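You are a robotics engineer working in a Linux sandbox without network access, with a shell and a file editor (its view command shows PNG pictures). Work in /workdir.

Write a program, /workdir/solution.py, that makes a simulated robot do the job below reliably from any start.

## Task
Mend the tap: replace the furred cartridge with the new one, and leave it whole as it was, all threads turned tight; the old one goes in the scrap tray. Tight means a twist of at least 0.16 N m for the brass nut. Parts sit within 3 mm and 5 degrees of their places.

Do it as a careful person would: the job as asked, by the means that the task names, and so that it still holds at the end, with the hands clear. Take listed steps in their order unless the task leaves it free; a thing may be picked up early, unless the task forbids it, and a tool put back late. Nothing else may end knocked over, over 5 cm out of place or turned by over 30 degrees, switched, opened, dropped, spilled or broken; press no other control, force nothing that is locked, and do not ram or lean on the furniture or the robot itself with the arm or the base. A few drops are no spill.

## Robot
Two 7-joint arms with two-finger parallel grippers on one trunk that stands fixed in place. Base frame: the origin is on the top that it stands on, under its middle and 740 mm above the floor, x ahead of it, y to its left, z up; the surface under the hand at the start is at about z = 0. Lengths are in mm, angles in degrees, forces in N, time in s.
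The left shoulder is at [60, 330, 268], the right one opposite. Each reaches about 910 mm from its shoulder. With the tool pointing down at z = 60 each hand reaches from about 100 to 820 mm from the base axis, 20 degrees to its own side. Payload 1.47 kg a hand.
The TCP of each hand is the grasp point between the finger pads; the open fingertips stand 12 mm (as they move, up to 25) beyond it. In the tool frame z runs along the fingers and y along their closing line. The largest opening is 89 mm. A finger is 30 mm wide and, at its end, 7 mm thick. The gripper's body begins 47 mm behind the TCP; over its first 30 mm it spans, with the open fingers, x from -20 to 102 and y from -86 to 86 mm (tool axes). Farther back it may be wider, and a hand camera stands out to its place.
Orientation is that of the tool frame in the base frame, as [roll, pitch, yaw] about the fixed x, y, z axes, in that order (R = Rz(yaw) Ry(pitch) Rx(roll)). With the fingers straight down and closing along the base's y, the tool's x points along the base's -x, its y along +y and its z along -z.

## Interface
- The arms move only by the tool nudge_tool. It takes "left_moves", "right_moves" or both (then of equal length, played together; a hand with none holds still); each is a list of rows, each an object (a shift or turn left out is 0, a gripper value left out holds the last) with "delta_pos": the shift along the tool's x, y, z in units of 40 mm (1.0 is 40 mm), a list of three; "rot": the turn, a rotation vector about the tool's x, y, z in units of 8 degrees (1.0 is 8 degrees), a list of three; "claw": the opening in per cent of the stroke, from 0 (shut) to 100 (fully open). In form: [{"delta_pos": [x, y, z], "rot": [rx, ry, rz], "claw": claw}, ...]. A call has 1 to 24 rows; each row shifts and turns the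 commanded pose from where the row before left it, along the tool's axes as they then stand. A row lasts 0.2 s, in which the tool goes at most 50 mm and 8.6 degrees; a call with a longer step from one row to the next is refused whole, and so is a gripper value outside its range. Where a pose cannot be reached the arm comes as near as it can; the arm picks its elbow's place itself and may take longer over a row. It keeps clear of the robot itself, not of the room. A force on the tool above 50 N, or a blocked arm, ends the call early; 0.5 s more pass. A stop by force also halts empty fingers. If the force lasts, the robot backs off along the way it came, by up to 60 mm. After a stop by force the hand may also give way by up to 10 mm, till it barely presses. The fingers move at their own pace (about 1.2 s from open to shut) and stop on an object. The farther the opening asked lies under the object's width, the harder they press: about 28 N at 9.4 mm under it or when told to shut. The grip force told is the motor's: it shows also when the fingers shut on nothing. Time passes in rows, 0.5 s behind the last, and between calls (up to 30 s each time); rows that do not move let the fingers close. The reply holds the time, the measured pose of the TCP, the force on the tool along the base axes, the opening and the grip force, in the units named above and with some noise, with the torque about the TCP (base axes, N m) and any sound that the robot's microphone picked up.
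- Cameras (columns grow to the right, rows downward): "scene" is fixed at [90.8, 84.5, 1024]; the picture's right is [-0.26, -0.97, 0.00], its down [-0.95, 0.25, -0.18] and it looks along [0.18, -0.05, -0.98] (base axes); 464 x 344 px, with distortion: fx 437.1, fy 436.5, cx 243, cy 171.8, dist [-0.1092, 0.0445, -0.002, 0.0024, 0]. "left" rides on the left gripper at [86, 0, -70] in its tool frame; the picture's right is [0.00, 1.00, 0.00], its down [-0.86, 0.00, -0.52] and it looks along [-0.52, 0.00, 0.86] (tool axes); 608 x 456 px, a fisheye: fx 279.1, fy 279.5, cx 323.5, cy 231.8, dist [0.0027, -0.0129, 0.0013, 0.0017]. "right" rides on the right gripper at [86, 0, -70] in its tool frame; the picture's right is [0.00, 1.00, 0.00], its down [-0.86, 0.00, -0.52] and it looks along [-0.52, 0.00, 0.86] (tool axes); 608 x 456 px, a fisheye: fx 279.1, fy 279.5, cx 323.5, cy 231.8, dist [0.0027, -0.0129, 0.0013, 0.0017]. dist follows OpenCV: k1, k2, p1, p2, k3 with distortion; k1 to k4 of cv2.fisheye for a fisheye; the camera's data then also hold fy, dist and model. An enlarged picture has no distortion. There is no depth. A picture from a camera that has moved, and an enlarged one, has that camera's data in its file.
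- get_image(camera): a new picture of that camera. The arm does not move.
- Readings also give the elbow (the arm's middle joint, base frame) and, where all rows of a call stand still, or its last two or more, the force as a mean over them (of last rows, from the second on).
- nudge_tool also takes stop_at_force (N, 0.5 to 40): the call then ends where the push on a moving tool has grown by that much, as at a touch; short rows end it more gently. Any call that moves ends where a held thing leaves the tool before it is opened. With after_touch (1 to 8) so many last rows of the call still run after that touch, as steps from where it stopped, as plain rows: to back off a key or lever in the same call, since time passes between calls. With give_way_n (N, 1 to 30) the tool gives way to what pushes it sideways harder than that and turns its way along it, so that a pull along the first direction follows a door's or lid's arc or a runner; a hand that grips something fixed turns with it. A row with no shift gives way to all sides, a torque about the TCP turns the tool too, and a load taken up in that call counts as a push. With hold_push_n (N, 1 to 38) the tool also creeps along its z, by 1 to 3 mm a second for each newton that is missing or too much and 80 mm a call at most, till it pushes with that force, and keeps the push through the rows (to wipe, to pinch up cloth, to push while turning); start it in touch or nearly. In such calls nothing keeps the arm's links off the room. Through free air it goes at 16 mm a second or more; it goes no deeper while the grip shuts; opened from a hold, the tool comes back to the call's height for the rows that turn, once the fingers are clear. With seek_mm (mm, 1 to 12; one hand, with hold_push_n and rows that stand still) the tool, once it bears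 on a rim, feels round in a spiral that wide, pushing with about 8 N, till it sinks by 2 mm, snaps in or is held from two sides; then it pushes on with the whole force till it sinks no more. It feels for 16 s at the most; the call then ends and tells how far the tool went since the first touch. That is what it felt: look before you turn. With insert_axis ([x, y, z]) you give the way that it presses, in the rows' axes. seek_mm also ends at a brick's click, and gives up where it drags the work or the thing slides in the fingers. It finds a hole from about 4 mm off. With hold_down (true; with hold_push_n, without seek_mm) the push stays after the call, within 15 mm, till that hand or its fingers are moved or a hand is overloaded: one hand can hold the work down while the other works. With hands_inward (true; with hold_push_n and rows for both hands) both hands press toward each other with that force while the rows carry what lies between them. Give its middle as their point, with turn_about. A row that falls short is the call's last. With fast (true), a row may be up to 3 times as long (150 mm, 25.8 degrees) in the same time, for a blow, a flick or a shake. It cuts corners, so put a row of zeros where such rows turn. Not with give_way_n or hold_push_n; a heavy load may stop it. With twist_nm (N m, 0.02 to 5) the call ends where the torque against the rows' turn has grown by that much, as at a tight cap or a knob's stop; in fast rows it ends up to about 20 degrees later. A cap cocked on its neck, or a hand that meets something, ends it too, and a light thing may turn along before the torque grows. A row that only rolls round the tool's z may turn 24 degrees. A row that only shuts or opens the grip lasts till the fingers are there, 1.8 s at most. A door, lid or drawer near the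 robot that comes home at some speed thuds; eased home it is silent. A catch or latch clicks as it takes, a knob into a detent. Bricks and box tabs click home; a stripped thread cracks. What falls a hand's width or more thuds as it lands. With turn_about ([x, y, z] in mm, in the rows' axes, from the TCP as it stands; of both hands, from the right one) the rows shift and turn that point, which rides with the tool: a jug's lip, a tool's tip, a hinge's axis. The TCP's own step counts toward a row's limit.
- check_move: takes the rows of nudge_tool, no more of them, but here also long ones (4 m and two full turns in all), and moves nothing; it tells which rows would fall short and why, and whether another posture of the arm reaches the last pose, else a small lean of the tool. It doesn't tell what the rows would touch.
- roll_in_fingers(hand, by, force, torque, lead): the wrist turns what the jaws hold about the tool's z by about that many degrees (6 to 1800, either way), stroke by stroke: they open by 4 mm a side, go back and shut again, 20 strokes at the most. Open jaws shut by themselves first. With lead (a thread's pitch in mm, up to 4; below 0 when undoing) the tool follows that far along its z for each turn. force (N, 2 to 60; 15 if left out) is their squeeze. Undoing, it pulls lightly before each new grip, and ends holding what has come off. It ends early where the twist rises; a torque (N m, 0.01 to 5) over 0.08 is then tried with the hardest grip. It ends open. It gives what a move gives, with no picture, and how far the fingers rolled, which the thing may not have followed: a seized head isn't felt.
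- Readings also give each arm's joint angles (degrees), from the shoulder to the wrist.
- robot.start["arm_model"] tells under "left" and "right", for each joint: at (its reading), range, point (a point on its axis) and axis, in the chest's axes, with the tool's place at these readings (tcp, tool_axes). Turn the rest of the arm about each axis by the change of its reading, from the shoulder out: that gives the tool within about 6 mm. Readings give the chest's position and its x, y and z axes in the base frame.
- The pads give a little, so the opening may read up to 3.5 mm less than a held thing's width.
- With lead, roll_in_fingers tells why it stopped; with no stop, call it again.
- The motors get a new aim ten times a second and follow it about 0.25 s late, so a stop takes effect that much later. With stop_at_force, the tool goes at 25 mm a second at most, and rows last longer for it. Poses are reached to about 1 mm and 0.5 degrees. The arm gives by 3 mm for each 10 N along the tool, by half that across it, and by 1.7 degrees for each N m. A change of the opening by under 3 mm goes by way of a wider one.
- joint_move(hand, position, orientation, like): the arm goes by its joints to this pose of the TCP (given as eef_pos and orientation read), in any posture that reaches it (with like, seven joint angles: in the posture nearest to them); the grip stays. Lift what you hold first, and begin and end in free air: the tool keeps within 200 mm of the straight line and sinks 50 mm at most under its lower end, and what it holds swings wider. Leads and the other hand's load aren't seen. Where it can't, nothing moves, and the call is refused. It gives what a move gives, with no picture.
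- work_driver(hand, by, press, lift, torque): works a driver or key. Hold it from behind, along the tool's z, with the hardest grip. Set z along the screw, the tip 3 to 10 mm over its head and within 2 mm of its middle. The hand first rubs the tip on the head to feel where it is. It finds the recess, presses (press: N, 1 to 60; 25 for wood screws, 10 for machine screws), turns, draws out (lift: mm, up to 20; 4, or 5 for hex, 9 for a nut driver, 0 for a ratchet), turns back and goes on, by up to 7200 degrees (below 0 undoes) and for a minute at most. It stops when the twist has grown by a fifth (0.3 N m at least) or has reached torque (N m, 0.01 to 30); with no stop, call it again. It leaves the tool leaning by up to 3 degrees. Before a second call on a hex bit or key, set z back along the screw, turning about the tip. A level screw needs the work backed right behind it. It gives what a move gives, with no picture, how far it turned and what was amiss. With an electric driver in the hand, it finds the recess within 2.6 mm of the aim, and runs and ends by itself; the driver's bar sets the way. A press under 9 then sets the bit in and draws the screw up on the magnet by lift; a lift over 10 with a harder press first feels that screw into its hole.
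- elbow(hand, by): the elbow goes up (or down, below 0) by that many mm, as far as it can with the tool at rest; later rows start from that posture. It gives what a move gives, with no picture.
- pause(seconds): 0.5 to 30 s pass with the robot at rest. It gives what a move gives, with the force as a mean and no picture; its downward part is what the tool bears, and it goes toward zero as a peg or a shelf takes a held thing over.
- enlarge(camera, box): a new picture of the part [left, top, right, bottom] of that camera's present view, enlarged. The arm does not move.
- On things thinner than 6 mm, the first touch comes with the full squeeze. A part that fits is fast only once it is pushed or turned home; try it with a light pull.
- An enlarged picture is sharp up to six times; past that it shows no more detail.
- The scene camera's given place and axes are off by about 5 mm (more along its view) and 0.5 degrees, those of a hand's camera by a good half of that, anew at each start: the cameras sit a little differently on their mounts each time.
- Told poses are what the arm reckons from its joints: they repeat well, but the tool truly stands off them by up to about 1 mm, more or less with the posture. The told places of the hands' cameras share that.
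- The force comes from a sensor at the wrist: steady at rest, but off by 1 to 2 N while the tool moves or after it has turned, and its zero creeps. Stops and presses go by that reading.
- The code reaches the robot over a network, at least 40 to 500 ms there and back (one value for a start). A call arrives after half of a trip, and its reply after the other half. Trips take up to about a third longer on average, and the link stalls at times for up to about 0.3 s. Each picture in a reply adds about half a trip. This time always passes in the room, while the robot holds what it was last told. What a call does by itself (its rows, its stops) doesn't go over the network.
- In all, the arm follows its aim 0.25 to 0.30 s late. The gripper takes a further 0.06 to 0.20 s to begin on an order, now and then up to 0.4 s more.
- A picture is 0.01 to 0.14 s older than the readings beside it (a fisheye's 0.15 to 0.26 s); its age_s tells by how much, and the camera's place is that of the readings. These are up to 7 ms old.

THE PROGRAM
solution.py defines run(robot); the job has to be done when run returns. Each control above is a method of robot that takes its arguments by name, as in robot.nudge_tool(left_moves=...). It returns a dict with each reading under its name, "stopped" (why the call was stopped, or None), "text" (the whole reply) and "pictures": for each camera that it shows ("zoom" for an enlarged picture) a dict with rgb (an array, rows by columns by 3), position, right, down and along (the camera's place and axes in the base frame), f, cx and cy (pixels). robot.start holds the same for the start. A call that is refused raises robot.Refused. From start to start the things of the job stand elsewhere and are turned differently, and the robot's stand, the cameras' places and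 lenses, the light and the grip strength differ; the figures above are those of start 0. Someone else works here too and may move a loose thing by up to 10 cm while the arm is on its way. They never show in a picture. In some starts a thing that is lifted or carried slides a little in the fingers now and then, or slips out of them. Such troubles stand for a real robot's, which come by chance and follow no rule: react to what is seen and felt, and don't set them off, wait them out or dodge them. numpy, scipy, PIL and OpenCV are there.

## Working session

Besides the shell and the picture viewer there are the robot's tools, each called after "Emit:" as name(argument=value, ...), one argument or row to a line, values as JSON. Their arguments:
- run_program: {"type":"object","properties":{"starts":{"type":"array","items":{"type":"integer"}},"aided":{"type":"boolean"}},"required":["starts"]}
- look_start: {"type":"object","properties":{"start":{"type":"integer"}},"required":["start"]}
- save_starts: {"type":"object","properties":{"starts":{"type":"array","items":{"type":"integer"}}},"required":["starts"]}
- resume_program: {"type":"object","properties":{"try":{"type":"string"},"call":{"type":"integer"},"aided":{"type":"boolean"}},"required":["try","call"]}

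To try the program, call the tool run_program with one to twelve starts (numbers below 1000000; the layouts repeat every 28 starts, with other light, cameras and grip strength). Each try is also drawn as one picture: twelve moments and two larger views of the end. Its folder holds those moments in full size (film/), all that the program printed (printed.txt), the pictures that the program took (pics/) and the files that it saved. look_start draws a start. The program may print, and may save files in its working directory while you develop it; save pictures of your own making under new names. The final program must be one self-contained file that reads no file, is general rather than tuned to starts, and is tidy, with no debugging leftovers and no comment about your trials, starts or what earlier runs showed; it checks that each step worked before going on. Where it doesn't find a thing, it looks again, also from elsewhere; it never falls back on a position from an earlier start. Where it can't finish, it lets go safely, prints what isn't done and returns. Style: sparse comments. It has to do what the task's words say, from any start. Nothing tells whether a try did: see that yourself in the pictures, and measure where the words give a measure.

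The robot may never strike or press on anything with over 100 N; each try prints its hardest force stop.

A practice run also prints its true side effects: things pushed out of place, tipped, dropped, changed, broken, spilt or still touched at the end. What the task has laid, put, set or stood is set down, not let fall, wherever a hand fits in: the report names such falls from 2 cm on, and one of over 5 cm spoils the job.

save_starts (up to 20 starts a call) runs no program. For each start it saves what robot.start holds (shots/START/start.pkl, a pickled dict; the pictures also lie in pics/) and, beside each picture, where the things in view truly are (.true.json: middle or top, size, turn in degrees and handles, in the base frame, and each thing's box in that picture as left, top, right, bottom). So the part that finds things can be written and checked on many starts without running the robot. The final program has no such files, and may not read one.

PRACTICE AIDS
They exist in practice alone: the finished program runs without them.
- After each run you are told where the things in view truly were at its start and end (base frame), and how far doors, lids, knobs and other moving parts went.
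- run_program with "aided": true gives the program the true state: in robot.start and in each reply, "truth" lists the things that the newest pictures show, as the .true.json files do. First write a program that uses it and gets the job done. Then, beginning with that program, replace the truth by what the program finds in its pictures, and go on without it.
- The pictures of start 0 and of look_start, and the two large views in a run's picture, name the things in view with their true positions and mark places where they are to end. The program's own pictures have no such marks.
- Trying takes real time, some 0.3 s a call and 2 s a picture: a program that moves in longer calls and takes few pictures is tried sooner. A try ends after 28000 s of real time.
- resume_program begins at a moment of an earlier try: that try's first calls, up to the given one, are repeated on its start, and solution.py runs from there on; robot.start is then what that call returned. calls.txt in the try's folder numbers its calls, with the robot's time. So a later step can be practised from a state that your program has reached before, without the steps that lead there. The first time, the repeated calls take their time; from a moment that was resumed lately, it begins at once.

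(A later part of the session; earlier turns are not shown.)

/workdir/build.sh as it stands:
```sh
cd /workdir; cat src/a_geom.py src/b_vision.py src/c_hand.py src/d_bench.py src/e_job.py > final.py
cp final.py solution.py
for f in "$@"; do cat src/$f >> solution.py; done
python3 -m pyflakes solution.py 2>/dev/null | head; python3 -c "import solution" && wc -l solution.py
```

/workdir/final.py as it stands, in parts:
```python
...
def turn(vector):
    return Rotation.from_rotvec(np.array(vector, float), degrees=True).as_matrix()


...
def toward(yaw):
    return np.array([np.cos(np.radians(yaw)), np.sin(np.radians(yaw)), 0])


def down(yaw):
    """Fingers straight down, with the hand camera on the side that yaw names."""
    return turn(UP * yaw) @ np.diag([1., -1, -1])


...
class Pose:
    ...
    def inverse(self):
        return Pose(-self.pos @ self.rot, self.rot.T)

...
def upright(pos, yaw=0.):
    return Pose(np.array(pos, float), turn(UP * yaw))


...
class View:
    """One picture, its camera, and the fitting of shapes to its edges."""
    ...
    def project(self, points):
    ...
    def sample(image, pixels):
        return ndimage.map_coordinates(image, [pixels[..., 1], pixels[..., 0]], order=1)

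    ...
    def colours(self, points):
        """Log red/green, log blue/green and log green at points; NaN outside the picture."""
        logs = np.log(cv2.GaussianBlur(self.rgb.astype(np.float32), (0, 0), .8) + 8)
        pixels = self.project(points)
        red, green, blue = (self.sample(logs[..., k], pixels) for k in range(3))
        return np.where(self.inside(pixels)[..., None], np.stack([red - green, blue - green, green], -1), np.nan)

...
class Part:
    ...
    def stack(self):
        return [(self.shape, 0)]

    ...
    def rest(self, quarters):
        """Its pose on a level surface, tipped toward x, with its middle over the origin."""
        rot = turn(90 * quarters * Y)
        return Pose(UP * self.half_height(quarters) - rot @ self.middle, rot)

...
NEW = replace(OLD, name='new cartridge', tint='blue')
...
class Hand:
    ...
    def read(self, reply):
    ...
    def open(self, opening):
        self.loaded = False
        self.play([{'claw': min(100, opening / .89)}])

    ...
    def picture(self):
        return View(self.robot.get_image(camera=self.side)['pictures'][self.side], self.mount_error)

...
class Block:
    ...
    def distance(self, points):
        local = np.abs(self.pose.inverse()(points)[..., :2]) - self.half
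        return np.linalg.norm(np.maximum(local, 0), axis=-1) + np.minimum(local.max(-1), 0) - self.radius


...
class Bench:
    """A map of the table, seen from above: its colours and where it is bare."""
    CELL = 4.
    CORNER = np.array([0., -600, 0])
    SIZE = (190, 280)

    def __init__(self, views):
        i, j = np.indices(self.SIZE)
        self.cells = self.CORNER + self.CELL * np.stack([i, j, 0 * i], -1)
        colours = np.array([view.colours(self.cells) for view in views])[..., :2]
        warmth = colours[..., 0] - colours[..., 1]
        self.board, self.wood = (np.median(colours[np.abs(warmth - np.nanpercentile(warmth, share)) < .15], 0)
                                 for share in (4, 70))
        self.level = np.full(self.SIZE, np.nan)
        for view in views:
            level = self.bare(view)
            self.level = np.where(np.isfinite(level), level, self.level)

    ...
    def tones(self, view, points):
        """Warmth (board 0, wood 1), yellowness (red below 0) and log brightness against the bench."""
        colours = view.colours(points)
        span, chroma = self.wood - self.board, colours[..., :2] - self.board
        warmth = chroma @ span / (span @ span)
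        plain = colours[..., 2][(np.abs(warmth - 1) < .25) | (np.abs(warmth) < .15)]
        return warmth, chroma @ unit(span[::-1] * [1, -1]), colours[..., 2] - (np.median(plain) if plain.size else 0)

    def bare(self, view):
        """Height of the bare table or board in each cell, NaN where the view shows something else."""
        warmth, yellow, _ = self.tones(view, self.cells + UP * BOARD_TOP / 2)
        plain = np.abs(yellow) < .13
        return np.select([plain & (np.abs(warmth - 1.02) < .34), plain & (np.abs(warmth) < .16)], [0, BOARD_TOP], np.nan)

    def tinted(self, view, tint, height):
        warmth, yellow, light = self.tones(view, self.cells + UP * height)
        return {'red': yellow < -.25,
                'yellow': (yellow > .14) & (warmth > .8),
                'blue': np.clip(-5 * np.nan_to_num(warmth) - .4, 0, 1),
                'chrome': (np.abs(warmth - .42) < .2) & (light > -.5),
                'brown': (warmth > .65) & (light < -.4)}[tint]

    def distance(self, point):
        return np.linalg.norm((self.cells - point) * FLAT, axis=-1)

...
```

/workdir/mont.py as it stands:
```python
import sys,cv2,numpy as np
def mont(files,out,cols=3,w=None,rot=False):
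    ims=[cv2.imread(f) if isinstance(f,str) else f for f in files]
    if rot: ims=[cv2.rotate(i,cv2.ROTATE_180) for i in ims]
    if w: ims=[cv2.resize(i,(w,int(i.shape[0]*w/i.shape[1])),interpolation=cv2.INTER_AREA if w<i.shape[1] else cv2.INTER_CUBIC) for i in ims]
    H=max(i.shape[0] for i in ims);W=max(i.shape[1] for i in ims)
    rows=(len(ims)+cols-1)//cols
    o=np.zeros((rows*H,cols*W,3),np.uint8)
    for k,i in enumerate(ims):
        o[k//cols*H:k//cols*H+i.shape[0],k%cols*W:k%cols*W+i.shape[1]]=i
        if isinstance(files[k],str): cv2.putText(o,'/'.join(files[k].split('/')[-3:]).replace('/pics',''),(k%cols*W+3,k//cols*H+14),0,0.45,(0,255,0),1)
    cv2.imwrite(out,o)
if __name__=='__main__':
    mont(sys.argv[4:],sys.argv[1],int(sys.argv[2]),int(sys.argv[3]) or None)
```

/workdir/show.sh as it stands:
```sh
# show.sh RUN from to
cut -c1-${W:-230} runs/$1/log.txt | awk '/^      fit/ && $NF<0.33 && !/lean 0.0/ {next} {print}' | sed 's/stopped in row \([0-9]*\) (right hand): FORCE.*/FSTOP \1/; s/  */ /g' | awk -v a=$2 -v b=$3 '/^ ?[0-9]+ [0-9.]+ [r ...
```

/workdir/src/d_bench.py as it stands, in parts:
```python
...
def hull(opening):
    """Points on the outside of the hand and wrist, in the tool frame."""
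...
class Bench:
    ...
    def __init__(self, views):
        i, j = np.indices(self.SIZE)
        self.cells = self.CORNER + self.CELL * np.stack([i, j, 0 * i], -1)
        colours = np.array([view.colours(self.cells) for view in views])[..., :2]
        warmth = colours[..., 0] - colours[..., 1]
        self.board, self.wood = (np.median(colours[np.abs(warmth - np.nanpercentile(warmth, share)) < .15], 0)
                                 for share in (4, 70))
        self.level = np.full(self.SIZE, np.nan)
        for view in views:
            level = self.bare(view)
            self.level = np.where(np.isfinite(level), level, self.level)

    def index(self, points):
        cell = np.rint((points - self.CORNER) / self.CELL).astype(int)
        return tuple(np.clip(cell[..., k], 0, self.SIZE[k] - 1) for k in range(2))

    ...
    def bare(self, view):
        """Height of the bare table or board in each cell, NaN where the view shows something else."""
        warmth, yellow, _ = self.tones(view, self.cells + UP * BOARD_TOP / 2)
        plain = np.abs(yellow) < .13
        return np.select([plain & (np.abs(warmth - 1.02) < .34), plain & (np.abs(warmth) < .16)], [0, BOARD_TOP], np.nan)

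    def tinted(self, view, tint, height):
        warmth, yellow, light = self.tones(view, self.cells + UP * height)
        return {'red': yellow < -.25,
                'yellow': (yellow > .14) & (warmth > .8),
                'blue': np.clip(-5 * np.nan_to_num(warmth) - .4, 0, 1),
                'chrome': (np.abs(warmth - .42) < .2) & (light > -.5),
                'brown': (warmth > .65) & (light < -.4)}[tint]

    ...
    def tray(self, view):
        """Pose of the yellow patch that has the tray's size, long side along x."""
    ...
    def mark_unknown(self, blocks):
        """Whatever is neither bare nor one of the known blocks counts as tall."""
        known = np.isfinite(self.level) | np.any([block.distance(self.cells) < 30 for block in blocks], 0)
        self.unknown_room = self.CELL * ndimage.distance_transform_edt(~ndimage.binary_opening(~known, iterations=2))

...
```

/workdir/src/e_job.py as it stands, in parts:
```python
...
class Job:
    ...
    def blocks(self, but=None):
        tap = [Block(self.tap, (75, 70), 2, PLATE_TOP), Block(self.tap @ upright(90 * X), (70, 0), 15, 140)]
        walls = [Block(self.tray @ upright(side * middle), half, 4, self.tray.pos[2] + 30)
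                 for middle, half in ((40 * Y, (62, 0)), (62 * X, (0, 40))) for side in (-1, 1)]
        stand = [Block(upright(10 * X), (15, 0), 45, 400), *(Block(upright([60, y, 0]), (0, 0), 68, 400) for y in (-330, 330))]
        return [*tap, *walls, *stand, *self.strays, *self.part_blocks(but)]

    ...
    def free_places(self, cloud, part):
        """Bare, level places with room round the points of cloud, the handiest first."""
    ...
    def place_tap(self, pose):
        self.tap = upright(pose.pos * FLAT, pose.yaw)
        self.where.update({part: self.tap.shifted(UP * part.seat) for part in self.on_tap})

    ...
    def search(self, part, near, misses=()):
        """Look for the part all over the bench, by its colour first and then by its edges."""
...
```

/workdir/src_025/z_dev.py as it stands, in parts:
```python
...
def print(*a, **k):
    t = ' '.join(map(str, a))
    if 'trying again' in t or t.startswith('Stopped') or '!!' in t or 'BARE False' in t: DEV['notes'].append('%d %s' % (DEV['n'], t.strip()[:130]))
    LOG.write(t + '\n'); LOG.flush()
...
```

```bash
cd /workdir; W=210 sh show.sh 027_start62 160 236
```

```text
161 343.6 r [ 168.2 -119.7 69.9] e [0.34 0.31 0.05] yaw 91.9 lean 0.0 F [ 0.1 0.2 -0.9] M [-0.03 0.02 0.01] w 46.8 J7 -8 
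162 348.9 r [ 168.3 -119.6 34.9] e [ 0.44 0.41 14.05] yaw 91.9 lean 0.1 F [-0.1 -0.5 0.4] M [ 0.09 -0.05 0.01] w 46.8 J7 -8 FSTOP 24
163 350.2 r [ 168.3 -119.6 34.8] e [ 0. 0. -0.1] yaw 91.9 lean 0.1 F [-0.6 -0.4 0.1] M [ 0.05 -0.1 0. ] w 63.4 J7 -8 
!! for real
165 352.2 r [ 168.1 -119.4 137.9] e [-0.34 0.12 -0.1 ] yaw 92.3 lean 0.1 F [-0.4 -0.5 -0.6] M [ 0.07 -0.05 0. ] w 63.4 J7 -10 
 fit n=166 pos [ 168.77 -119.52 33. ] lean 179.9 yaw 92.2 match 0.69
 fit n=166 pos [ 168.68 -119.96 -0.38] lean 0.4 yaw 92.2 match 0.47
 SEEN nut [ 168.77 -119.55 16.5 ] yaw 92.2 lean 179.9 true [168.0, -120.0, 17.0] yaw 103.0 tilt 180 @352
## take nut cpu 25
167 353.6 r [ 169.3 -119.1 137.6] e [ 0.54 0.49 -0.3 ] yaw 92.3 lean 0.1 F [-0.5 -0.4 -0.3] M [ 0.05 -0.08 -0.01] w 63.4 J7 -10 
168 358.6 r [ 169.2 -120.1 37.4] e [ 0.44 -0.51 1.09] yaw 92.3 lean 0.1 F [0.3 0.3 0.6] M [-0.04 0.04 0. ] w 63.4 J7 -10 
169 360.6 r [ 169.1 -120.1 37.5] e [ 0.19 -0.34 0.83] yaw 92.3 lean 0.1 F [0.2 0.1 0.6] M [-0.04 0.04 0. ] w 46.8 J7 -10 
## tip_up nut cpu 25
## park nut cpu 25
 !! moved scrap tray [297.0, -164.0, 22.0] [314.0, -168.0, 22.0] 0
172 370.1 r [ 244.7 -239.9 149.9] e [-115.79 184.16 0.4 ] yaw 92.6 lean 0.4 F [0.3 0.2 0. ] M [-0.03 0.04 0. ] w 0.0 J7 -32 heard: thud | stopped in row 9 (right hand): the held thing left the tool; th
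r: it slipped out of the fingers; trying again
## let_go cpu 32
173 371.9 r [ 244.3 -239.9 149.4] e [-0.4 0. -0.5] yaw 92.6 lean 0.4 F [0.2 0.1 0. ] M [-0.01 0.04 0. ] w 63.7 J7 -32 
174 374.2 r [ 244.3 -240.2 245.3] e [-0.4 -0.3 -0.15] yaw 92.7 lean 0.4 F [ 0.3 -0.1 0. ] M [0.03 0.05 0. ] w 63.7 J7 -33 
## search nut cpu 32
175 377.7 r [ 299.8 -239.2 400.2] e [0.44 0.14 0.2 ] yaw 164.6 lean 19.9 F [0.2 0. 0.3] M [-0.01 -0.03 -0.02] w 88.9 J7 -92 
 fit n=178 pos [316.27 -10.46 31.21] lean 90.0 yaw 161.8 match 0.54
 fit n=179 pos [384.3 150.16 71.88] lean 89.3 yaw 158.0 match 0.34
181 384.9 r [329.4 60.1 400.5] e [-0.6 0.1 0.5] yaw 165.0 lean 19.9 F [0.6 0. 0.3] M [ 0. 0.03 -0.01] w 88.9 J7 -88 
 fit n=183 pos [ 306.76 -130.03 30.89] lean 91.9 yaw -4.0 match 0.57
 fit n=184 pos [315.92 -11.15 28.68] lean 90.0 yaw 131.2 match 0.56
186 390.9 r [ 329.7 -219.9 399.5] e [-0.3 0.1 -0.5] yaw 165.0 lean 19.9 F [0.8 0.5 0.6] M [-0.08 0.05 0.02] w 88.9 J7 -97 
 fit n=188 pos [ 307.15 -131.87 21.31] lean 89.6 yaw 176.1 match 0.55
 fit n=190 pos [316.01 -10.07 30.02] lean 90.0 yaw 3.4 match 0.54
 fit n=191 pos [374.74 212.58 3.74] lean 2.3 yaw 92.3 match 0.36
 fit n=191 pos [395.75 266.9 28.05] lean 89.9 yaw -178.9 match 0.38
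 fit n=191 pos [374.26 210.57 36.58] lean 178.0 yaw -87.7 match 0.34
193 398.0 r [ 289.9 -128.5 137.9] e [-0.4 0.39 -0.1 ] yaw 175.9 lean 0.2 F [0.6 0.3 0.7] M [-0.03 0.05 -0.02] w 62.6 J7 -88 
 SEEN nut None None true [302.0, -2.0, 32.0] yaw 57.0 tilt 90 @398
## search nut cpu 41
195 401.3 r [ 361.9 -129.4 399.6] e [ 0.14 0.63 -0.4 ] yaw 165.1 lean 19.9 F [0.6 0.2 0.1] M [-0.03 0.05 -0.01] w 88.9 J7 -95 
 fit n=198 pos [316.01 -10.33 29.54] lean 90.2 yaw -28.3 match 0.56
 fit n=199 pos [354.68 140.21 74.18] lean 178.5 yaw -87.7 match 0.34
201 407.3 r [329.6 60.5 399.8] e [-0.4 0.5 -0.2] yaw 165.0 lean 19.9 F [ 0.6 -0.1 0.5] M [-0.01 0.03 -0.02] w 88.9 J7 -87 
 fit n=203 pos [ 306.78 -127.83 37.13] lean 91.9 yaw -4.0 match 0.58
 fit n=204 pos [ 302.84 -192.41 20.97] lean 91.9 yaw -4.0 match 0.54
 fit n=205 pos [316.1 -11.29 28.49] lean 90.0 yaw 104.5 match 0.55
207 414.9 r [ 329.8 -220.2 400.5] e [-0.2 -0.2 0.5] yaw 165.0 lean 19.9 F [ 0.9 -0.1 0.4] M [-0.01 0.08 -0.01] w 88.9 J7 -96 
 fit n=209 pos [315.77 -10.86 31.7 ] lean 89.8 yaw 148.1 match 0.54
 fit n=211 pos [ 306.6 -138.01 35.88] lean 89.6 yaw 176.1 match 0.54
 fit n=212 pos [374.92 213.93 2.09] lean 0.1 yaw 92.3 match 0.37
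 fit n=212 pos [396.01 269.28 26.07] lean 90.0 yaw -165.5 match 0.36
 fit n=212 pos [374.07 210.29 36.96] lean 177.8 yaw -87.7 match 0.33
214 421.6 r [308.6 -6.2 245.3] e [-0.24 -0.43 0. ] yaw 147.8 lean 0.2 F [ 0.7 -0.2 0.3] M [ 0.04 0.08 -0.01] w 62.6 J7 -67 
215 427.1 r [308.5 -6.1 137.8] e [-0.34 -0.33 -0.2 ] yaw 147.8 lean 0.1 F [-0.1 -0.2 0. ] M [ 0.02 -0.01 -0.01] w 62.6 J7 -65 
 fit n=216 pos [316.52 -11.24 30.77] lean 89.9 yaw 139.8 match 0.68
 fit n=216 pos [287.67 7.09 34.11] lean 90.5 yaw 145.5 match 0.40
 SEEN nut [302.65 -2.32 30.8 ] yaw 139.8 lean 89.9 true [302.0, -2.0, 32.0] yaw 57.0 tilt 90 @427
## take nut cpu 51
217 428.4 r [309.6 -7.1 137.8] e [ 0.23 -0.45 -0.15] yaw 147.3 lean 0.1 F [ 0.1 0.5 -0.1] M [-0.06 0.01 -0.01] w 62.6 J7 -65 
218 432.4 r [308.9 -5.9 68.9] e [-0.47 0.75 28.79] yaw 147.4 lean 0.2 F [-0.9 -1. 1.6] M [ 0.06 -0.05 0.01] w 63.4 J7 -61 FSTOP 17
r: the fingers met something; trying again
## let_go cpu 51
219 433.7 r [309.5 -7. 67.7] e [ 0.6 -1.1 -1.2] yaw 147.4 lean 0.2 F [-0.2 -0.5 -0.2] M [ 0.08 -0.03 0.01] w 71.3 J7 -61 
220 436.8 r [308.6 -5.8 244.5] e [-0.3 0.1 -0.89] yaw 147.4 lean 0.2 F [-0.2 -0.3 0. ] M [ 0.05 -0.02 0.01] w 71.3 J7 -67 
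222 442.4 r [308.4 -6. 245.3] e [-0.97 0.65 -0.01] yaw -28.1 lean 0.2 F [-0.6 -0.2 -0.2] M [ 0.03 -0.05 0.02] w 63.4 J7 90 
223 443.6 r [308.5 -6.2 245.2] e [-0.87 0.45 -0.11] yaw -32.8 lean 0.1 F [-0.3 -0.1 -0.3] M [ 0.02 -0.02 0.02] w 63.4 J7 94 
224 449.1 r [308.2 -6.6 137.8] e [-1.17 0.05 -0.2 ] yaw -32.8 lean 0.1 F [-0.5 0.2 0.2] M [-0.04 -0.07 0. ] w 63.4 J7 89 
 fit n=225 pos [316.34 -10.95 31.77] lean 90.2 yaw -29.8 match 0.61
 fit n=225 pos [289.09 6.58 31.46] lean 90.5 yaw 145.8 match 0.41
 SEEN nut [302.45 -2.04 31.7 ] yaw -29.8 lean 90.2 true [302.0, -2.0, 32.0] yaw 57.0 tilt 90 @449
## take nut cpu 51
226 450.5 r [308.3 -6.5 137.9] e [-0.88 -0.14 -0.03] yaw -32.8 lean 0.1 F [-0.6 0. 0. ] M [ 0. -0.09 0. ] w 63.4 J7 89 
227 454.7 r [311.2 -4. 67.4] e [ 2.02 2.36 26.39] yaw -32.8 lean 0.9 F [-0.2 -0.8 1.8] M [ 0.05 -0.01 -0.01] w 63.7 J7 78 FSTOP 18
r: the fingers met something; trying again
## let_go cpu 51
228 455.7 r [311.1 -4.1 67.4] e [-0.1 -0.1 0. ] yaw -32.8 lean 0.9 F [ 0.2 -0.2 -0.2] M [0.04 0.04 0.01] w 71.6 J7 78 
229 458.8 r [311.3 -3.3 245.6] e [ 0.1 0.7 -0.07] yaw -32.8 lean 0.9 F [0.4 0. 0.1] M [0. 0.06 0.01] w 71.6 J7 94 
231 464.4 r [302.2 -2.3 246.2] e [-0.25 -0.26 0.88] yaw 142.7 lean 0.1 F [-0.1 -0.2 -0.3] M [ 0.03 -0.04 -0.02] w 63.7 J7 -63 
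232 465.7 r [302.1 -2.5 245.9] e [-0.35 -0.46 0.58] yaw 147.5 lean 0.1 F [0. 0. 0.1] M [-0.01 -0.03 -0.03] w 63.7 J7 -67 
233 471.2 r [302.5 -2.6 138.2] e [ 0.05 -0.56 0.2 ] yaw 147.5 lean 0.1 F [ 0.1 0.3 -0.1] M [-0.04 0.01 0. ] w 63.7 J7 -65 
 fit n=234 pos [316.32 -11.2 30.74] lean 89.9 yaw 141.6 match 0.67
 fit n=234 pos [287.36 7.17 34.09] lean 90.5 yaw 145.4 match 0.38
 SEEN nut [302.44 -2.28 30.78] yaw 141.6 lean 89.9 true [302.0, -2.0, 32.0] yaw 57.0 tilt 90 @471
## take nut cpu 51
235 472.6 r [302.4 -2.6 138.1] e [-0.04 -0.32 0.03] yaw 147.5 lean 0.1 F [-0.1 -0.1 0.2] M [ 0.02 -0.01 0. ] w 63.7 J7 -65 
236 476.6 r [302.4 -2. 68.9] e [-0.04 0.28 28.81] yaw 147.5 lean 0.2 F [-0.9 -0.5 2.7] M [ 0.12 -0.05 0.01] w 63.7 J7 -62 FSTOP 17
r: the fingers met something; trying again
## let_go cpu 51
```

```bash
cd /workdir; ls runs/027_start57/pics | head -80 | tr '\n' ' '; python3 mont.py v/a.png 2 640 runs/027_start57/pics/056_right.png runs/027_start57/pics/119_right.png runs/027_start57/pics/004_right.png runs/027_start57/pics/002_right.png 2>&1 | tail -1; grep -n "" runs/027_start57/calls.txt | sed -n '1,8p;54,58p' | cut -c1-150
```

```text
000_left.json 000_left.png 000_right.json 000_right.png 000_scene.json 000_scene.png 004_right.json 004_right.png 006_right.json 006_right.png 009_right.json 009_right.png 010_zoom.json 010_zoom.png 012_zoom.json 012_zoom.png 015_zoom.json 015_zoom.png 018_zoom.json 018_zoom.png 021_zoom.json 021_zoom.png 024_zoom.json 024_zoom.png 026_zoom.json 026_zoom.png 029_right.json 029_right.png 030_zoom.json 030_zoom.png 032_right.json 032_right.png 034_zoom.json 034_zoom.png 036_right.json 036_right.png 038_zoom.json 038_zoom.png 040_right.json 040_right.png 041_zoom.json 041_zoom.png 045_zoom.json 045_zoom.png 054_right.json 054_right.png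 056_zoom.json 056_zoom.png 064_zoom.json 064_zoom.png 073_right.json 073_right.png 077_right.json 077_right.png 080_zoom.json 080_zoom.png 089_zoom.json 089_zoom.png 098_right.json 098_right.png 100_zoom.json 100_zoom.png 108_zoom.json 108_zoom.png 150_right.json 150_right.png 157_right.json 157_right.png 159_zoom.json 159_zoom.png 166_zoom.json 166_zoom.png 174_right.json 174_right.png 176_zoom.json 176_zoom.png 182_zoom.json 182_zoom.png 184_right.json 184_right.png AttributeError: 'NoneType' object has no attribute 'shape'
1:1 2.5 s nudge_tool
2:2 5.2 s nudge_tool
3:3 5.5 s get_image
4:4 9.2 s nudge_tool
5:5 9.6 s get_image
6:6 13.7 s nudge_tool
7:7 14.1 s get_image
8:8 14.6 s enlarge
54:54 116.4 s check_move
55:55 121.2 s nudge_tool
56:56 121.5 s get_image
57:57 122.4 s check_move
58:58 127.0 s nudge_tool
```

```bash
cd /workdir; ls runs/027_start57/pics | grep right.png | tr '\n' ' '; python3 mont.py v/a.png 2 640 runs/027_start57/pics/073_right.png runs/027_start57/pics/150_right.png runs/027_start57/pics/004_right.png runs/027_start57/pics/006_right.png 2>&1 | tail -1
```

```text
000_right.png 004_right.png 006_right.png 009_right.png 029_right.png 032_right.png 036_right.png 040_right.png 054_right.png 073_right.png 077_right.png 098_right.png 150_right.png 157_right.png 174_right.png 184_right.png 186_right.png 188_right.png 191_right.png 203_right.png 
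```

View /workdir/v/a.png

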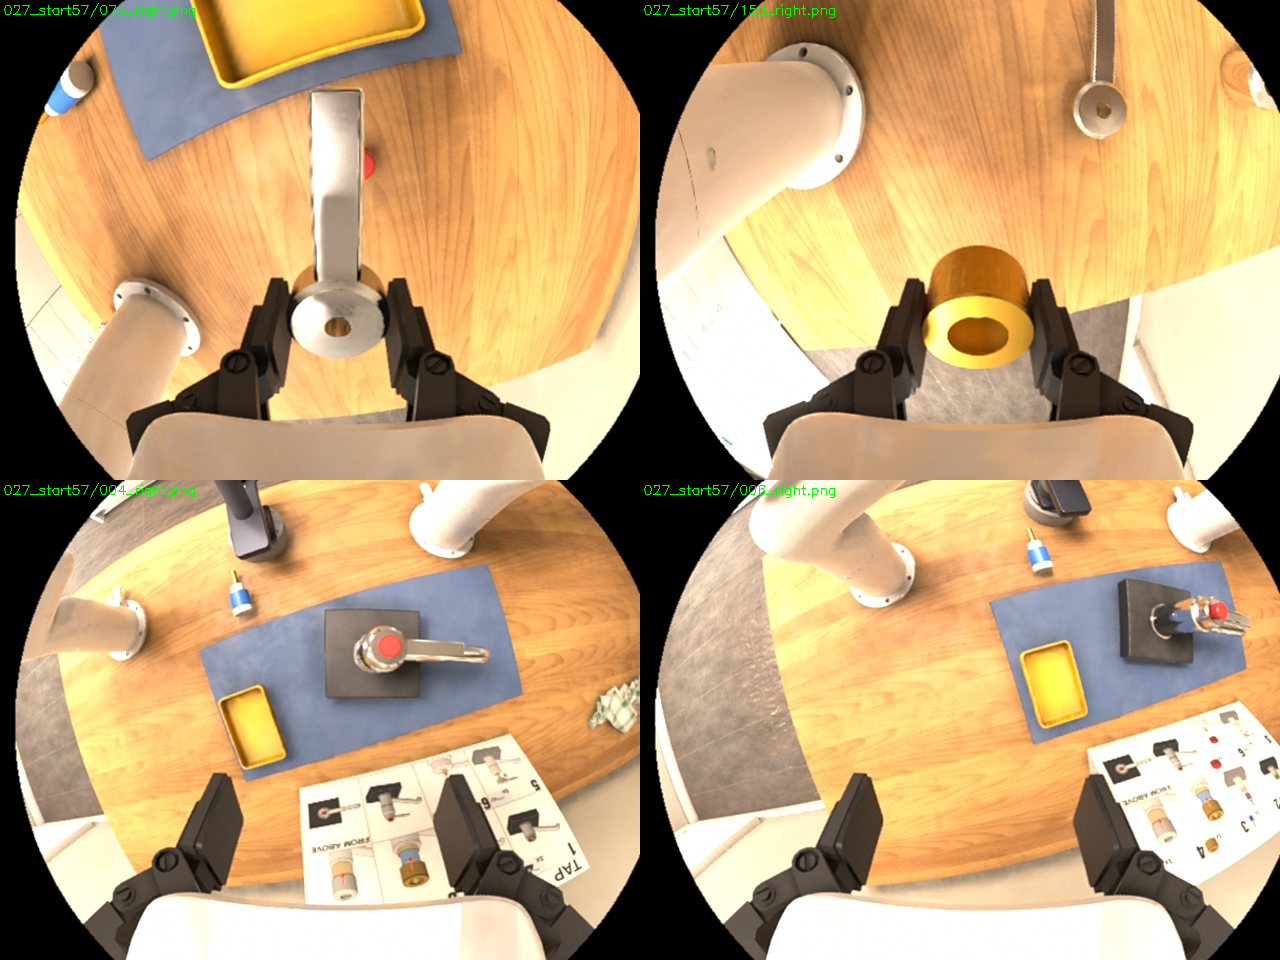

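```bash
cd /workdir; cat > t10.py <<'EOF'
import sys, json, glob, numpy as np, cv2, importlib
import final as S
from mont import mont
def load(p):
    d = json.load(open(p + '.json')); d['rgb'] = cv2.imread(p + '.png')[..., ::-1]; return S.View(d, np.zeros(6))
def rights(run): return [f[:-4] for f in sorted(glob.glob(f'runs/{run}/pics/*_right.png'))][1:]
def paint(b, v):
    lv = b.bare(v); px = v.project(b.cells + S.UP * 4)
    rgb = np.stack([v.sample(v.rgb[..., k].astype(float), px) for k in (2, 1, 0)], -1)
    o = rgb.copy(); o[np.isnan(lv)] = o[np.isnan(lv)] * .4 + np.array([150, 0, 150]); o[b.tinted(v, 'yellow', 4)] = (0, 255, 0)
    return cv2.resize(o[::-1, ::-1].astype(np.uint8), None, fx=1.5, fy=1.5, interpolation=cv2.INTER_NEAREST)
if __name__ == '__main__':
    run = sys.argv[1]; R = rights(run); b = S.Bench([load(p) for p in R[:2]]); print('board', b.board, 'wood', b.wood)
    ims = []
    for p in R[:2] + [f'runs/{run}/pics/{n}_right' for n in sys.argv[2:]]:
        v = load(p); ims.append(paint(b, v))
    mont(ims, 'v/a.png', 3)
    for n, pt in (('073', (432, -240)), ('150', (264, -468)), ('006', (400, -400))):
        if run != '027_start57': break
        v = load(f'runs/{run}/pics/{n}_right'); m = b.distance(np.array([*pt, 0])) < 60
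        w, y, l = b.tones(v, b.cells + S.UP * 4); px = v.project(b.cells[m])
        rgb = np.stack([v.sample(v.rgb[..., k].astype(float), px) for k in range(3)], -1)
        print(n, np.nanpercentile(w[m], [2, 50, 98]).round(2), np.nanpercentile(y[m], [2, 50, 98]).round(2), np.percentile(rgb, [2, 50, 98], axis=0).round())
EOF
python3 t10.py 027_start57 054 073 150 184
```

```text
board [-0.05783463  0.13780832] wood [ 0.22402859 -0.49760413]
073 [1.08 1.14 1.19] [-0.15 -0.09  0.04] [[189. 123.  68.]
 [248. 171.  94.]
 [255. 204. 113.]]
150 [0.99 1.05 1.12] [-0.15 -0.04  0.12] [[214. 145.  85.]
 [254. 192. 111.]
 [255. 226. 131.]]
006 [0.96 1.02 1.1 ] [-0.04  0.04  0.13] [[251. 187. 106.]
 [255. 207. 119.]
 [255. 230. 132.]]
```

View /workdir/v/a.png

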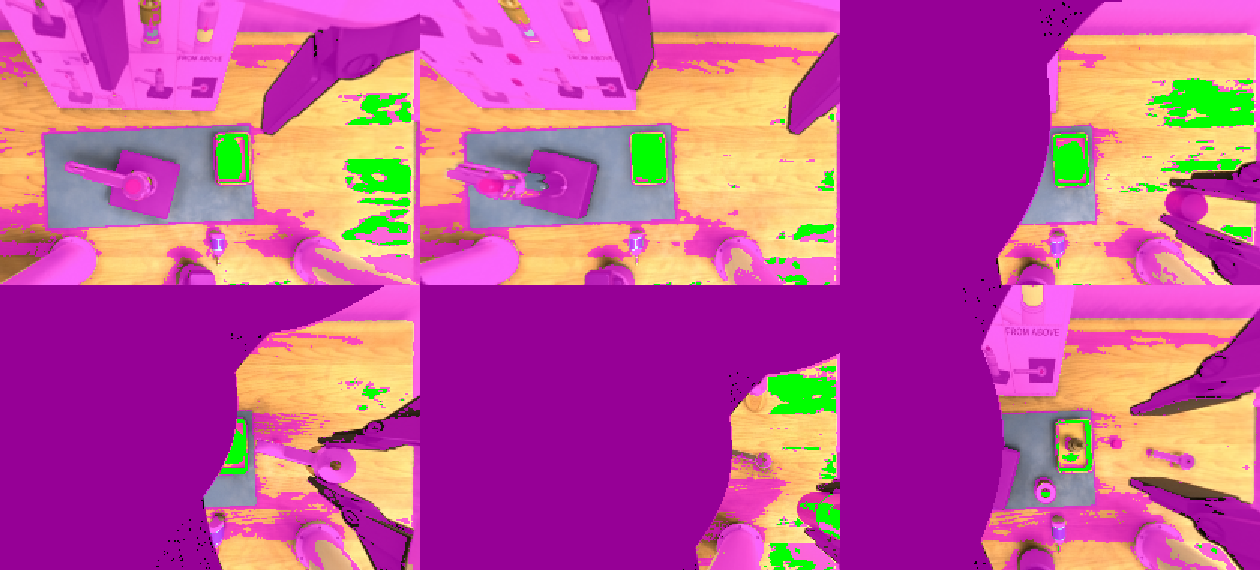

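```bash
cd /workdir; python3 - <<'EOF'
def sub(path, old, new):
    s = open(path).read()
    assert s.count(old) == 1, (path, old, s.count(old))
    open(path, 'w').write(s.replace(old, new))
V, B = 'src/b_vision.py', 'src/d_bench.py'
sub(V, '''        """Log red/green, log blue/green and log green at points; NaN outside the picture."""''',
       '''        """Log red/green, log blue/green, log green and log red at points; NaN outside the picture."""''')
sub(V, "np.stack([red - green, blue - green, green], -1)", "np.stack([red - green, blue - green, green, red], -1)")
sub(B, """        colours = np.array([view.colours(self.cells) for view in views])[..., :2]
        warmth = colours[..., 0] - colours[..., 1]
        self.board, self.wood = (np.median(colours[np.abs(warmth - np.nanpercentile(warmth, share)) < .15], 0)
                                 for share in (4, 70))
""", """        colours = np.array([view.colours(self.cells) for view in views])
        warmth = colours[..., 0] - colours[..., 1]
        self.board, self.wood = (
            np.median(colours[(np.abs(warmth - np.nanpercentile(warmth, share)) < .15) & (colours[..., 3] < self.CLIPPED), :2], 0)
            for share in (4, 70))
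""")
sub(B, """    SIZE = (190, 280)
""", """    SIZE = (190, 280)
    CLIPPED = np.log(250)
""")
sub(B, """        colours = view.colours(points)
        span,""", """        colours = view.colours(points)
        # Brightly lit wood overflows the red channel and would pass for yellow.
        glare = (colours[..., 3] > self.CLIPPED) & (colours[..., 2] < self.CLIPPED) & (np.abs(colours[..., 1] - self.wood[1]) < .15)
        colours[glare, 0] = self.wood[0]
        span,""")
EOF
cp final.py old_final.py; sh build.sh; python3 t10.py 027_start57 054 073 150 184
```

```text
1278 solution.py
board [-0.05783463  0.13780832] wood [ 0.32528067 -0.41805172]
073 [1.11 1.18 1.24] [0.   0.07 0.17] [[189. 123.  68.]
 [248. 171.  94.]
 [255. 204. 113.]]
150 [1.04 1.13 1.18] [-0.01  0.06  0.11] [[214. 145.  85.]
 [254. 192. 111.]
 [255. 226. 131.]]
006 [1.09 1.14 1.18] [0.04 0.07 0.08] [[251. 187. 106.]
 [255. 207. 119.]
 [255. 230. 132.]]
```

View /workdir/v/a.png

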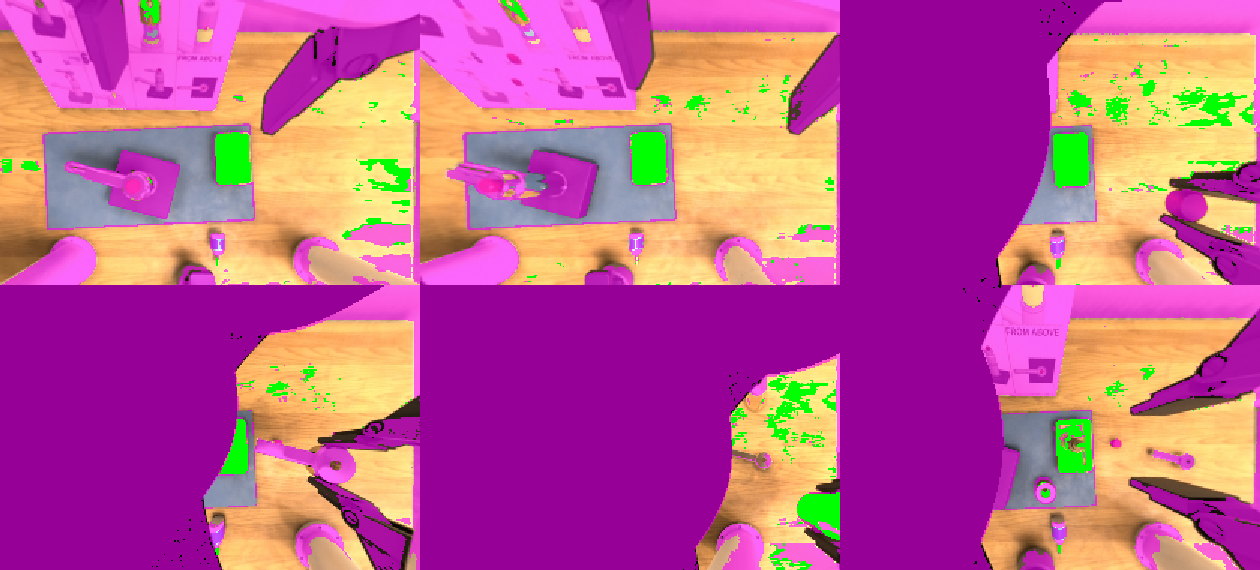

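```bash
cd /workdir; python3 - <<'EOF'
def sub(path, old, new):
    s = open(path).read()
    assert s.count(old) == 1, (path, old, s.count(old))
    open(path, 'w').write(s.replace(old, new))
B = 'src/d_bench.py'
s = open(B).read()
a, b = s.index("        self.board, self.wood = (\n"), s.index("        self.level = np.full")
s = s[:a] + """        self.board, self.wood = (np.median(colours[np.abs(warmth - np.nanpercentile(warmth, share)) < .15, :2], 0)
                                 for share in (4, 70))
        self.wood[0] = np.median(colours[(np.abs(colours[..., 1] - self.wood[1]) < .08) & (colours[..., 3] < self.CLIPPED), 0])
""" + s[b:]
open(B, 'w').write(s)
EOF
sh build.sh; python3 t10.py 027_start57 054 073 150 184
cat > t11.py <<'EOF'
from t10 import *
import os, re
seen = set(); ims = []
for d in sorted(glob.glob('runs/01[5-9]_*') + glob.glob('runs/02[0-9]_*') + glob.glob('runs/03[0-9]_*'))[::-1]:
    st = d.split('start')[1]; run = d[5:]
    if st in seen or not os.path.exists(d + '/log.txt'): continue
    R = rights(run)
    if len(R) < 4: continue
    vs = [load(p) for p in R[:2]]
    if abs(vs[1].camera.pos[1] + 200) > 60: continue
    seen.add(st)
    b = S.Bench(vs); tr = b.tray(vs[1]); tr0 = b.tray(vs[0])
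    c = b.cells; m = (c[..., 0] > 200) & (c[..., 0] < 470) & (c[..., 1] > -480) & (c[..., 1] < -300)
    w, y, l = b.tones(vs[1], c + S.UP * 4)
    t = b.distance(tr.pos) < 30 if tr else m
    print(run, b.board.round(2), b.wood.round(2), 'wood y', np.nanpercentile(y[m], [1, 50, 99]).round(2), 'w', np.nanpercentile(w[m], [1, 50, 99]).round(2), 'tray y', np.nanpercentile(y[t], [2, 50]).round(2), tr and tr.pos.round(), tr0 and tr0.pos.round(), 'bare %.2f' % np.isfinite(b.level[m]).mean())
    ims.append(paint(b, vs[1])[::2, ::2])
mont(ims, 'v/b.png', 7)
EOF
python3 t11.py
```

```text
1278 solution.py
board [-0.05783463  0.13780832] wood [ 0.3806045  -0.49760413]
073 [1.02 1.06 1.09] [0.   0.03 0.05] [[189. 123.  68.]
 [248. 171.  94.]
 [255. 204. 113.]]
150 [0.96 1.02 1.08] [-0.01  0.01  0.04] [[214. 145.  85.]
 [254. 192. 111.]
 [255. 226. 131.]]
006 [1.   1.04 1.07] [-0.    0.02  0.04] [[251. 187. 106.]
 [255. 207. 119.]
 [255. 230. 132.]]
027_start69 [-0.08  0.18] [ 0.34 -0.49] wood y [-0.04  0.    0.04] w [0.5  0.96 1.05] tray y [0.2  0.24] [ 237. -118.    8.] [ 236. -114.    8.] bare 1.00
027_start68 [-0.11  0.2 ] [ 0.3  -0.46] wood y [-0.05 -0.    0.03] w [0.52 0.95 1.05] tray y [0.31 0.39] [408. -78.   8.] [409. -75.   8.] bare 1.00
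027_start62 [-0.03  0.07] [ 0.38 -0.61] wood y [-0.05 -0.    0.02] w [0.57 0.95 1.07] tray y [0.15 0.24] [ 299. -163.    8.] [ 298. -162.    8.] bare 1.00
027_start60 [-0.19  0.22] [ 0.23 -0.45] wood y [-0.05 -0.    0.02] w [0.85 0.96 1.06] tray y [0.25 0.33] [ 383. -141.    8.] [ 385. -140.    8.] bare 1.00
027_start57 [-0.06  0.14] [ 0.38 -0.5 ] wood y [-0.05  0.    0.05] w [0.61 1.01 1.07] tray y [0.54 0.62] [332. -98.   8.] [333. -93.   8.] bare 1.00
027_start56 [-0.11  0.17] [ 0.31 -0.5 ] wood y [-0.05 -0.    0.02] w [0.84 0.96 1.07] tray y [0.2  0.25] [ 264. -158.    0.] [ 262. -160.    0.] bare 1.00
025_start67 [-0.11  0.16] [ 0.31 -0.51] wood y [-0.04  0.01  0.05] w [0.83 0.97 1.05] tray y [0.23 0.29] [ 354. -185.    8.] [ 355. -186.    8.] bare 1.00
025_start59 [-0.11  0.22] [ 0.31 -0.43] wood y [-0.04 -0.    0.04] w [0.43 0.99 1.07] tray y [0.33 0.42] [329.  23.   8.] [329.  27.   8.] bare 0.84
021_start66 [-0.14  0.17] [ 0.28 -0.5 ] wood y [-0.04 -0.    0.03] w [0.89 0.98 1.07] tray y [0.3  0.41] [376. -42.   8.] [376. -42.   8.] bare 1.00
021_start65 [-0.26  0.27] [ 0.15 -0.39] wood y [-0.04  0.    0.04] w [0.66 0.97 1.06] tray y [0.24 0.32] [ 347. -114.    8.] [ 350. -112.    8.] bare 1.00
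021_start64 [-0.11  0.19] [ 0.31 -0.49] wood y [-0.05 -0.    0.03] w [0.57 0.97 1.06] tray y [0.19 0.3 ] [211.  -9.   0.] [213.  -6.   0.] bare 1.00
021_start61 [-0.13  0.22] [ 0.28 -0.45] wood y [-0.04 -0.    0.03] w [0.88 0.97 1.07] tray y [0.37 0.45] [414.  24.   8.] [414.  26.   8.] bare 1.00
021_start58 [-0.11  0.17] [ 0.31 -0.5 ] wood y [-0.05 -0.    0.02] w [0.54 0.95 1.05] tray y [0.32 0.38] [ 388. -135.    8.] [ 388. -133.    8.] bare 1.00
020_start35 [-0.12  0.18] [ 0.3  -0.49] wood y [-0.04  0.    0.04] w [0.86 0.97 1.06] tray y [0.23 0.3 ] [ 338. -126.    8.] [ 338. -124.    8.] bare 1.00
020_start29 [-0.12  0.15] [ 0.3  -0.52] wood y [-0.05 -0.    0.04] w [0.85 0.97 1.06] tray y [0.24 0.35] [334. -98.   8.] [332. -94.   8.] bare 1.00
```

View /workdir/v/a.png

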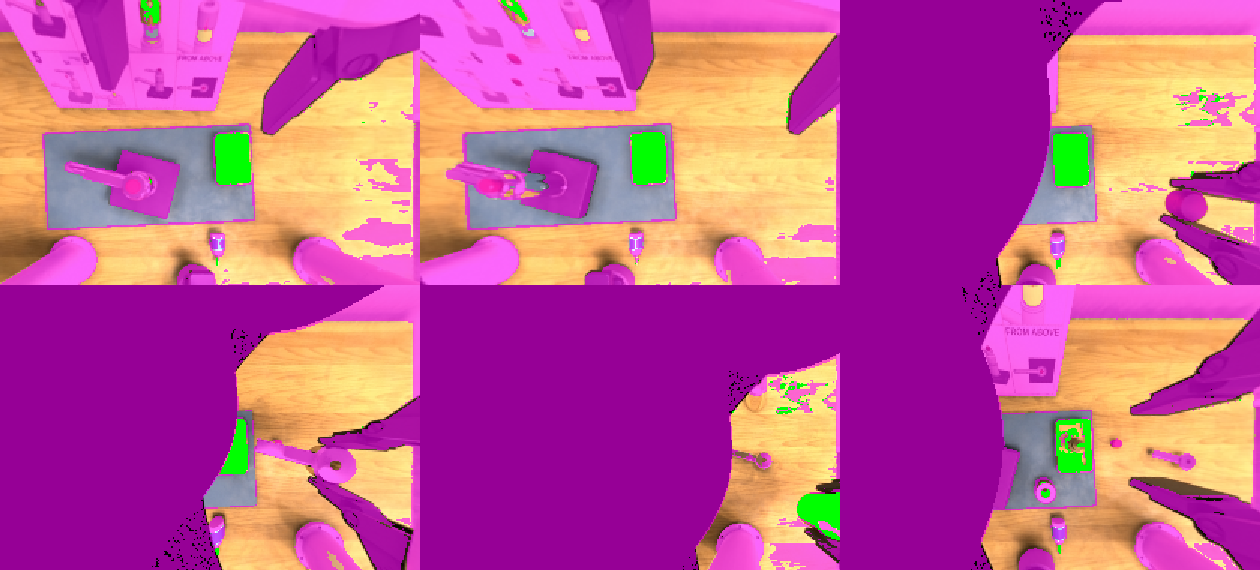

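```bash
cd /workdir; python3 - <<'EOF'
def sub(path, old, new):
    s = open(path).read()
    assert s.count(old) == 1, (path, old, s.count(old))
    open(path, 'w').write(s.replace(old, new))
B = 'src/d_bench.py'
sub(B, "glare = (colours[..., 3] > self.CLIPPED) & (colours[..., 2] < self.CLIPPED) & (np.abs(colours[..., 1] - self.wood[1]) < .15)",
       "glare = (colours[..., 3] > self.CLIPPED) & (np.abs(colours[..., 1] - self.wood[1] - .04) < .17)")
sub(B, "'yellow': (yellow > .14)", "'yellow': (yellow > .12)")
sub(B, "plain = np.abs(yellow) < .13", "plain = np.abs(yellow) < .12")
EOF
sh build.sh; cat > t12.py <<'EOF'
from t10 import *
import os, re
class FakeHand:
    def reaches(s, p): return True
def job(d):
    run = d[5:]; R = rights(run); vs = [load(p) for p in R[:2]]
    log = open(d + '/log.txt').read()
    m = re.search(r'CAL \[.*?\] \[ *(\S+) +(\S+) +\S+ *\] (\S+)', log)
    j = S.Job.__new__(S.Job); j.on_tap = [S.OLD, S.NUT, S.SHROUD, S.LEVER, S.CAP]; j.where = {}; j.strays = []; j.bumps = []; j.part = j.held = None
    j.bench = S.Bench(vs); j.tray = j.bench.tray(vs[1]) or j.bench.tray(vs[0]); j.place_tap(S.upright([float(m[1]), float(m[2]), 0], float(m[3])))
    m = re.search(r'SEEN new cartridge \[ *(\S+) +(\S+) +(\S+) *\] yaw (\S+) lean (\S+)', log)
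    if m: j.where[S.NEW] = S.upright([float(m[1]), float(m[2]), 0], float(m[4])) @ S.NEW.rest(round(float(m[5]) / 90))
    j.bench.mark_unknown(j.blocks()); j.hand = FakeHand()
    return j
def turns_of(part, q):
    out = []; up, back = S.upright(40 * S.UP), S.upright(-60 * S.UP)
    for quarters in range(q, 0, -1):
        before, after = part.rest(quarters), part.rest(quarters - 1)
        first, second = (rest(part.core)[2] + 11 for rest in (before, after))
        pick = S.Pose(np.array([max(second, 25) - after(part.middle)[2], 0, max(first, 30.5)]), S.down(0) @ S.turn(-20 * S.Y))
        stand = after @ before.inverse() @ pick
        out += [pick, up @ stand, stand, stand @ back]
    return out
def cloud(part, then):
    c = [p(S.hull(part.opening)) for p in (part.grip, *then)] + [[part.extent * r * S.toward(a) for a in range(0, 360, 30) for r in (.4, .9)]]
    return np.vstack(c)
if __name__ == '__main__':
    seen = set(); ims = []
    for d in sorted(glob.glob('runs/02[0-9]_*') + glob.glob('runs/03[0-9]_*'))[::-1]:
        st = d.split('start')[1]
        if st in seen or not os.path.exists(d + '/log.txt'): continue
        seen.add(st); j = job(d)
        for part in (S.CAP, S.LEVER, S.SHROUD, S.NUT):
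            j.where[part] = j.free_places(cloud(part, []), part)[0] @ part.rest(0)
        print(d, [(p.name[:3], q, len(j.free_places(cloud(p, turns_of(p, q)), p))) for p, q in ((S.NEW, 1), (S.NUT, 2), (S.SHROUD, 2), (S.CAP, 2))], [j.where[p](p.middle)[:2].round().tolist() for p in (S.CAP, S.LEVER, S.SHROUD, S.NUT)])
        b = j.bench; im = np.full((*b.SIZE, 3), 220, np.uint8); im[b.level == 8] = (200, 150, 100); im[b.unknown_room == 0] = (80, 80, 80)
        im[np.any([k.distance(b.cells) < 0 for k in j.blocks()], 0)] = (0, 0, 200)
        im = np.ascontiguousarray(im)
        for pl in j.free_places(cloud(S.NEW, turns_of(S.NEW, 1)), S.NEW):
            a, e = b.index(pl.pos), b.index(pl(-60 * S.X)); cv2.line(im, (int(a[1]), int(a[0])), (int(e[1]), int(e[0])), (0, 160, 0)); cv2.circle(im, (int(a[1]), int(a[0])), 2, (0, 100, 0), -1)
        ims.append(im[::-1, ::-1])
    mont(ims, 'v/a.png', 4)
EOF
python3 t12.py
```

```text
1278 solution.py
runs/027_start69 [('new', 1, 40), ('nut', 2, 40), ('shr', 2, 40), ('cap', 2, 40)] [[312.0, -204.0], [336.0, -312.0], [444.0, -288.0], [432.0, -372.0]]
runs/027_start68 [('new', 1, 40), ('nut', 2, 40), ('shr', 2, 40), ('cap', 2, 40)] [[324.0, -204.0], [336.0, -312.0], [276.0, -144.0], [444.0, -288.0]]
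runs/027_start62 [('new', 1, 40), ('nut', 2, 40), ('shr', 2, 40), ('cap', 2, 40)] [[408.0, -204.0], [384.0, -300.0], [492.0, -300.0], [300.0, -384.0]]
runs/027_start60 [('new', 1, 40), ('nut', 2, 40), ('shr', 2, 40), ('cap', 2, 40)] [[336.0, -240.0], [420.0, -276.0], [312.0, -312.0], [360.0, -384.0]]
runs/027_start57 [('new', 1, 40), ('nut', 2, 40), ('shr', 2, 40), ('cap', 2, 40)] [[336.0, -216.0], [432.0, -216.0], [312.0, -288.0], [444.0, -336.0]]
runs/027_start56 [('new', 1, 40), ('nut', 2, 40), ('shr', 2, 40), ('cap', 2, 40)] [[384.0, -216.0], [336.0, -300.0], [420.0, -144.0], [444.0, -276.0]]
runs/025_start67 [('new', 1, 40), ('nut', 2, 40), ('shr', 2, 40), ('cap', 2, 40)] [[372.0, -288.0], [312.0, -360.0], [228.0, -120.0], [408.0, -348.0]]
runs/025_start59 [('new', 1, 2), ('nut', 2, 2), ('shr', 2, 6), ('cap', 2, 1)] [[336.0, -204.0], [432.0, -204.0], [264.0, -180.0], [336.0, -276.0]]
runs/021_start66 [('new', 1, 7), ('nut', 2, 7), ('shr', 2, 18), ('cap', 2, 5)] [[336.0, -204.0], [432.0, -204.0], [312.0, -276.0], [252.0, -192.0]]
runs/021_start65 [('new', 1, 40), ('nut', 2, 40), ('shr', 2, 40), ('cap', 2, 40)] [[336.0, -216.0], [408.0, -276.0], [300.0, -288.0], [336.0, -372.0]]
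runs/021_start64 [('new', 1, 29), ('nut', 2, 21), ('shr', 2, 18), ('cap', 2, 4)] [[336.0, -204.0], [432.0, -204.0], [264.0, -180.0], [336.0, -276.0]]
runs/021_start61 [('new', 1, 21), ('nut', 2, 13), ('shr', 2, 40), ('cap', 2, 8)] [[336.0, -204.0], [432.0, -204.0], [312.0, -276.0], [252.0, -180.0]]
runs/021_start58 [('new', 1, 40), ('nut', 2, 40), ('shr', 2, 40), ('cap', 2, 40)] [[408.0, -276.0], [336.0, -336.0], [492.0, -276.0], [252.0, -96.0]]
runs/020_start35 [('new', 1, 40), ('nut', 2, 40), ('shr', 2, 40), ('cap', 2, 40)] [[336.0, -252.0], [432.0, -252.0], [312.0, -324.0], [276.0, -228.0]]
runs/020_start29 [('new', 1, 40), ('nut', 2, 40), ('shr', 2, 40), ('cap', 2, 40)] [[336.0, -216.0], [432.0, -228.0], [312.0, -288.0], [336.0, -372.0]]
```

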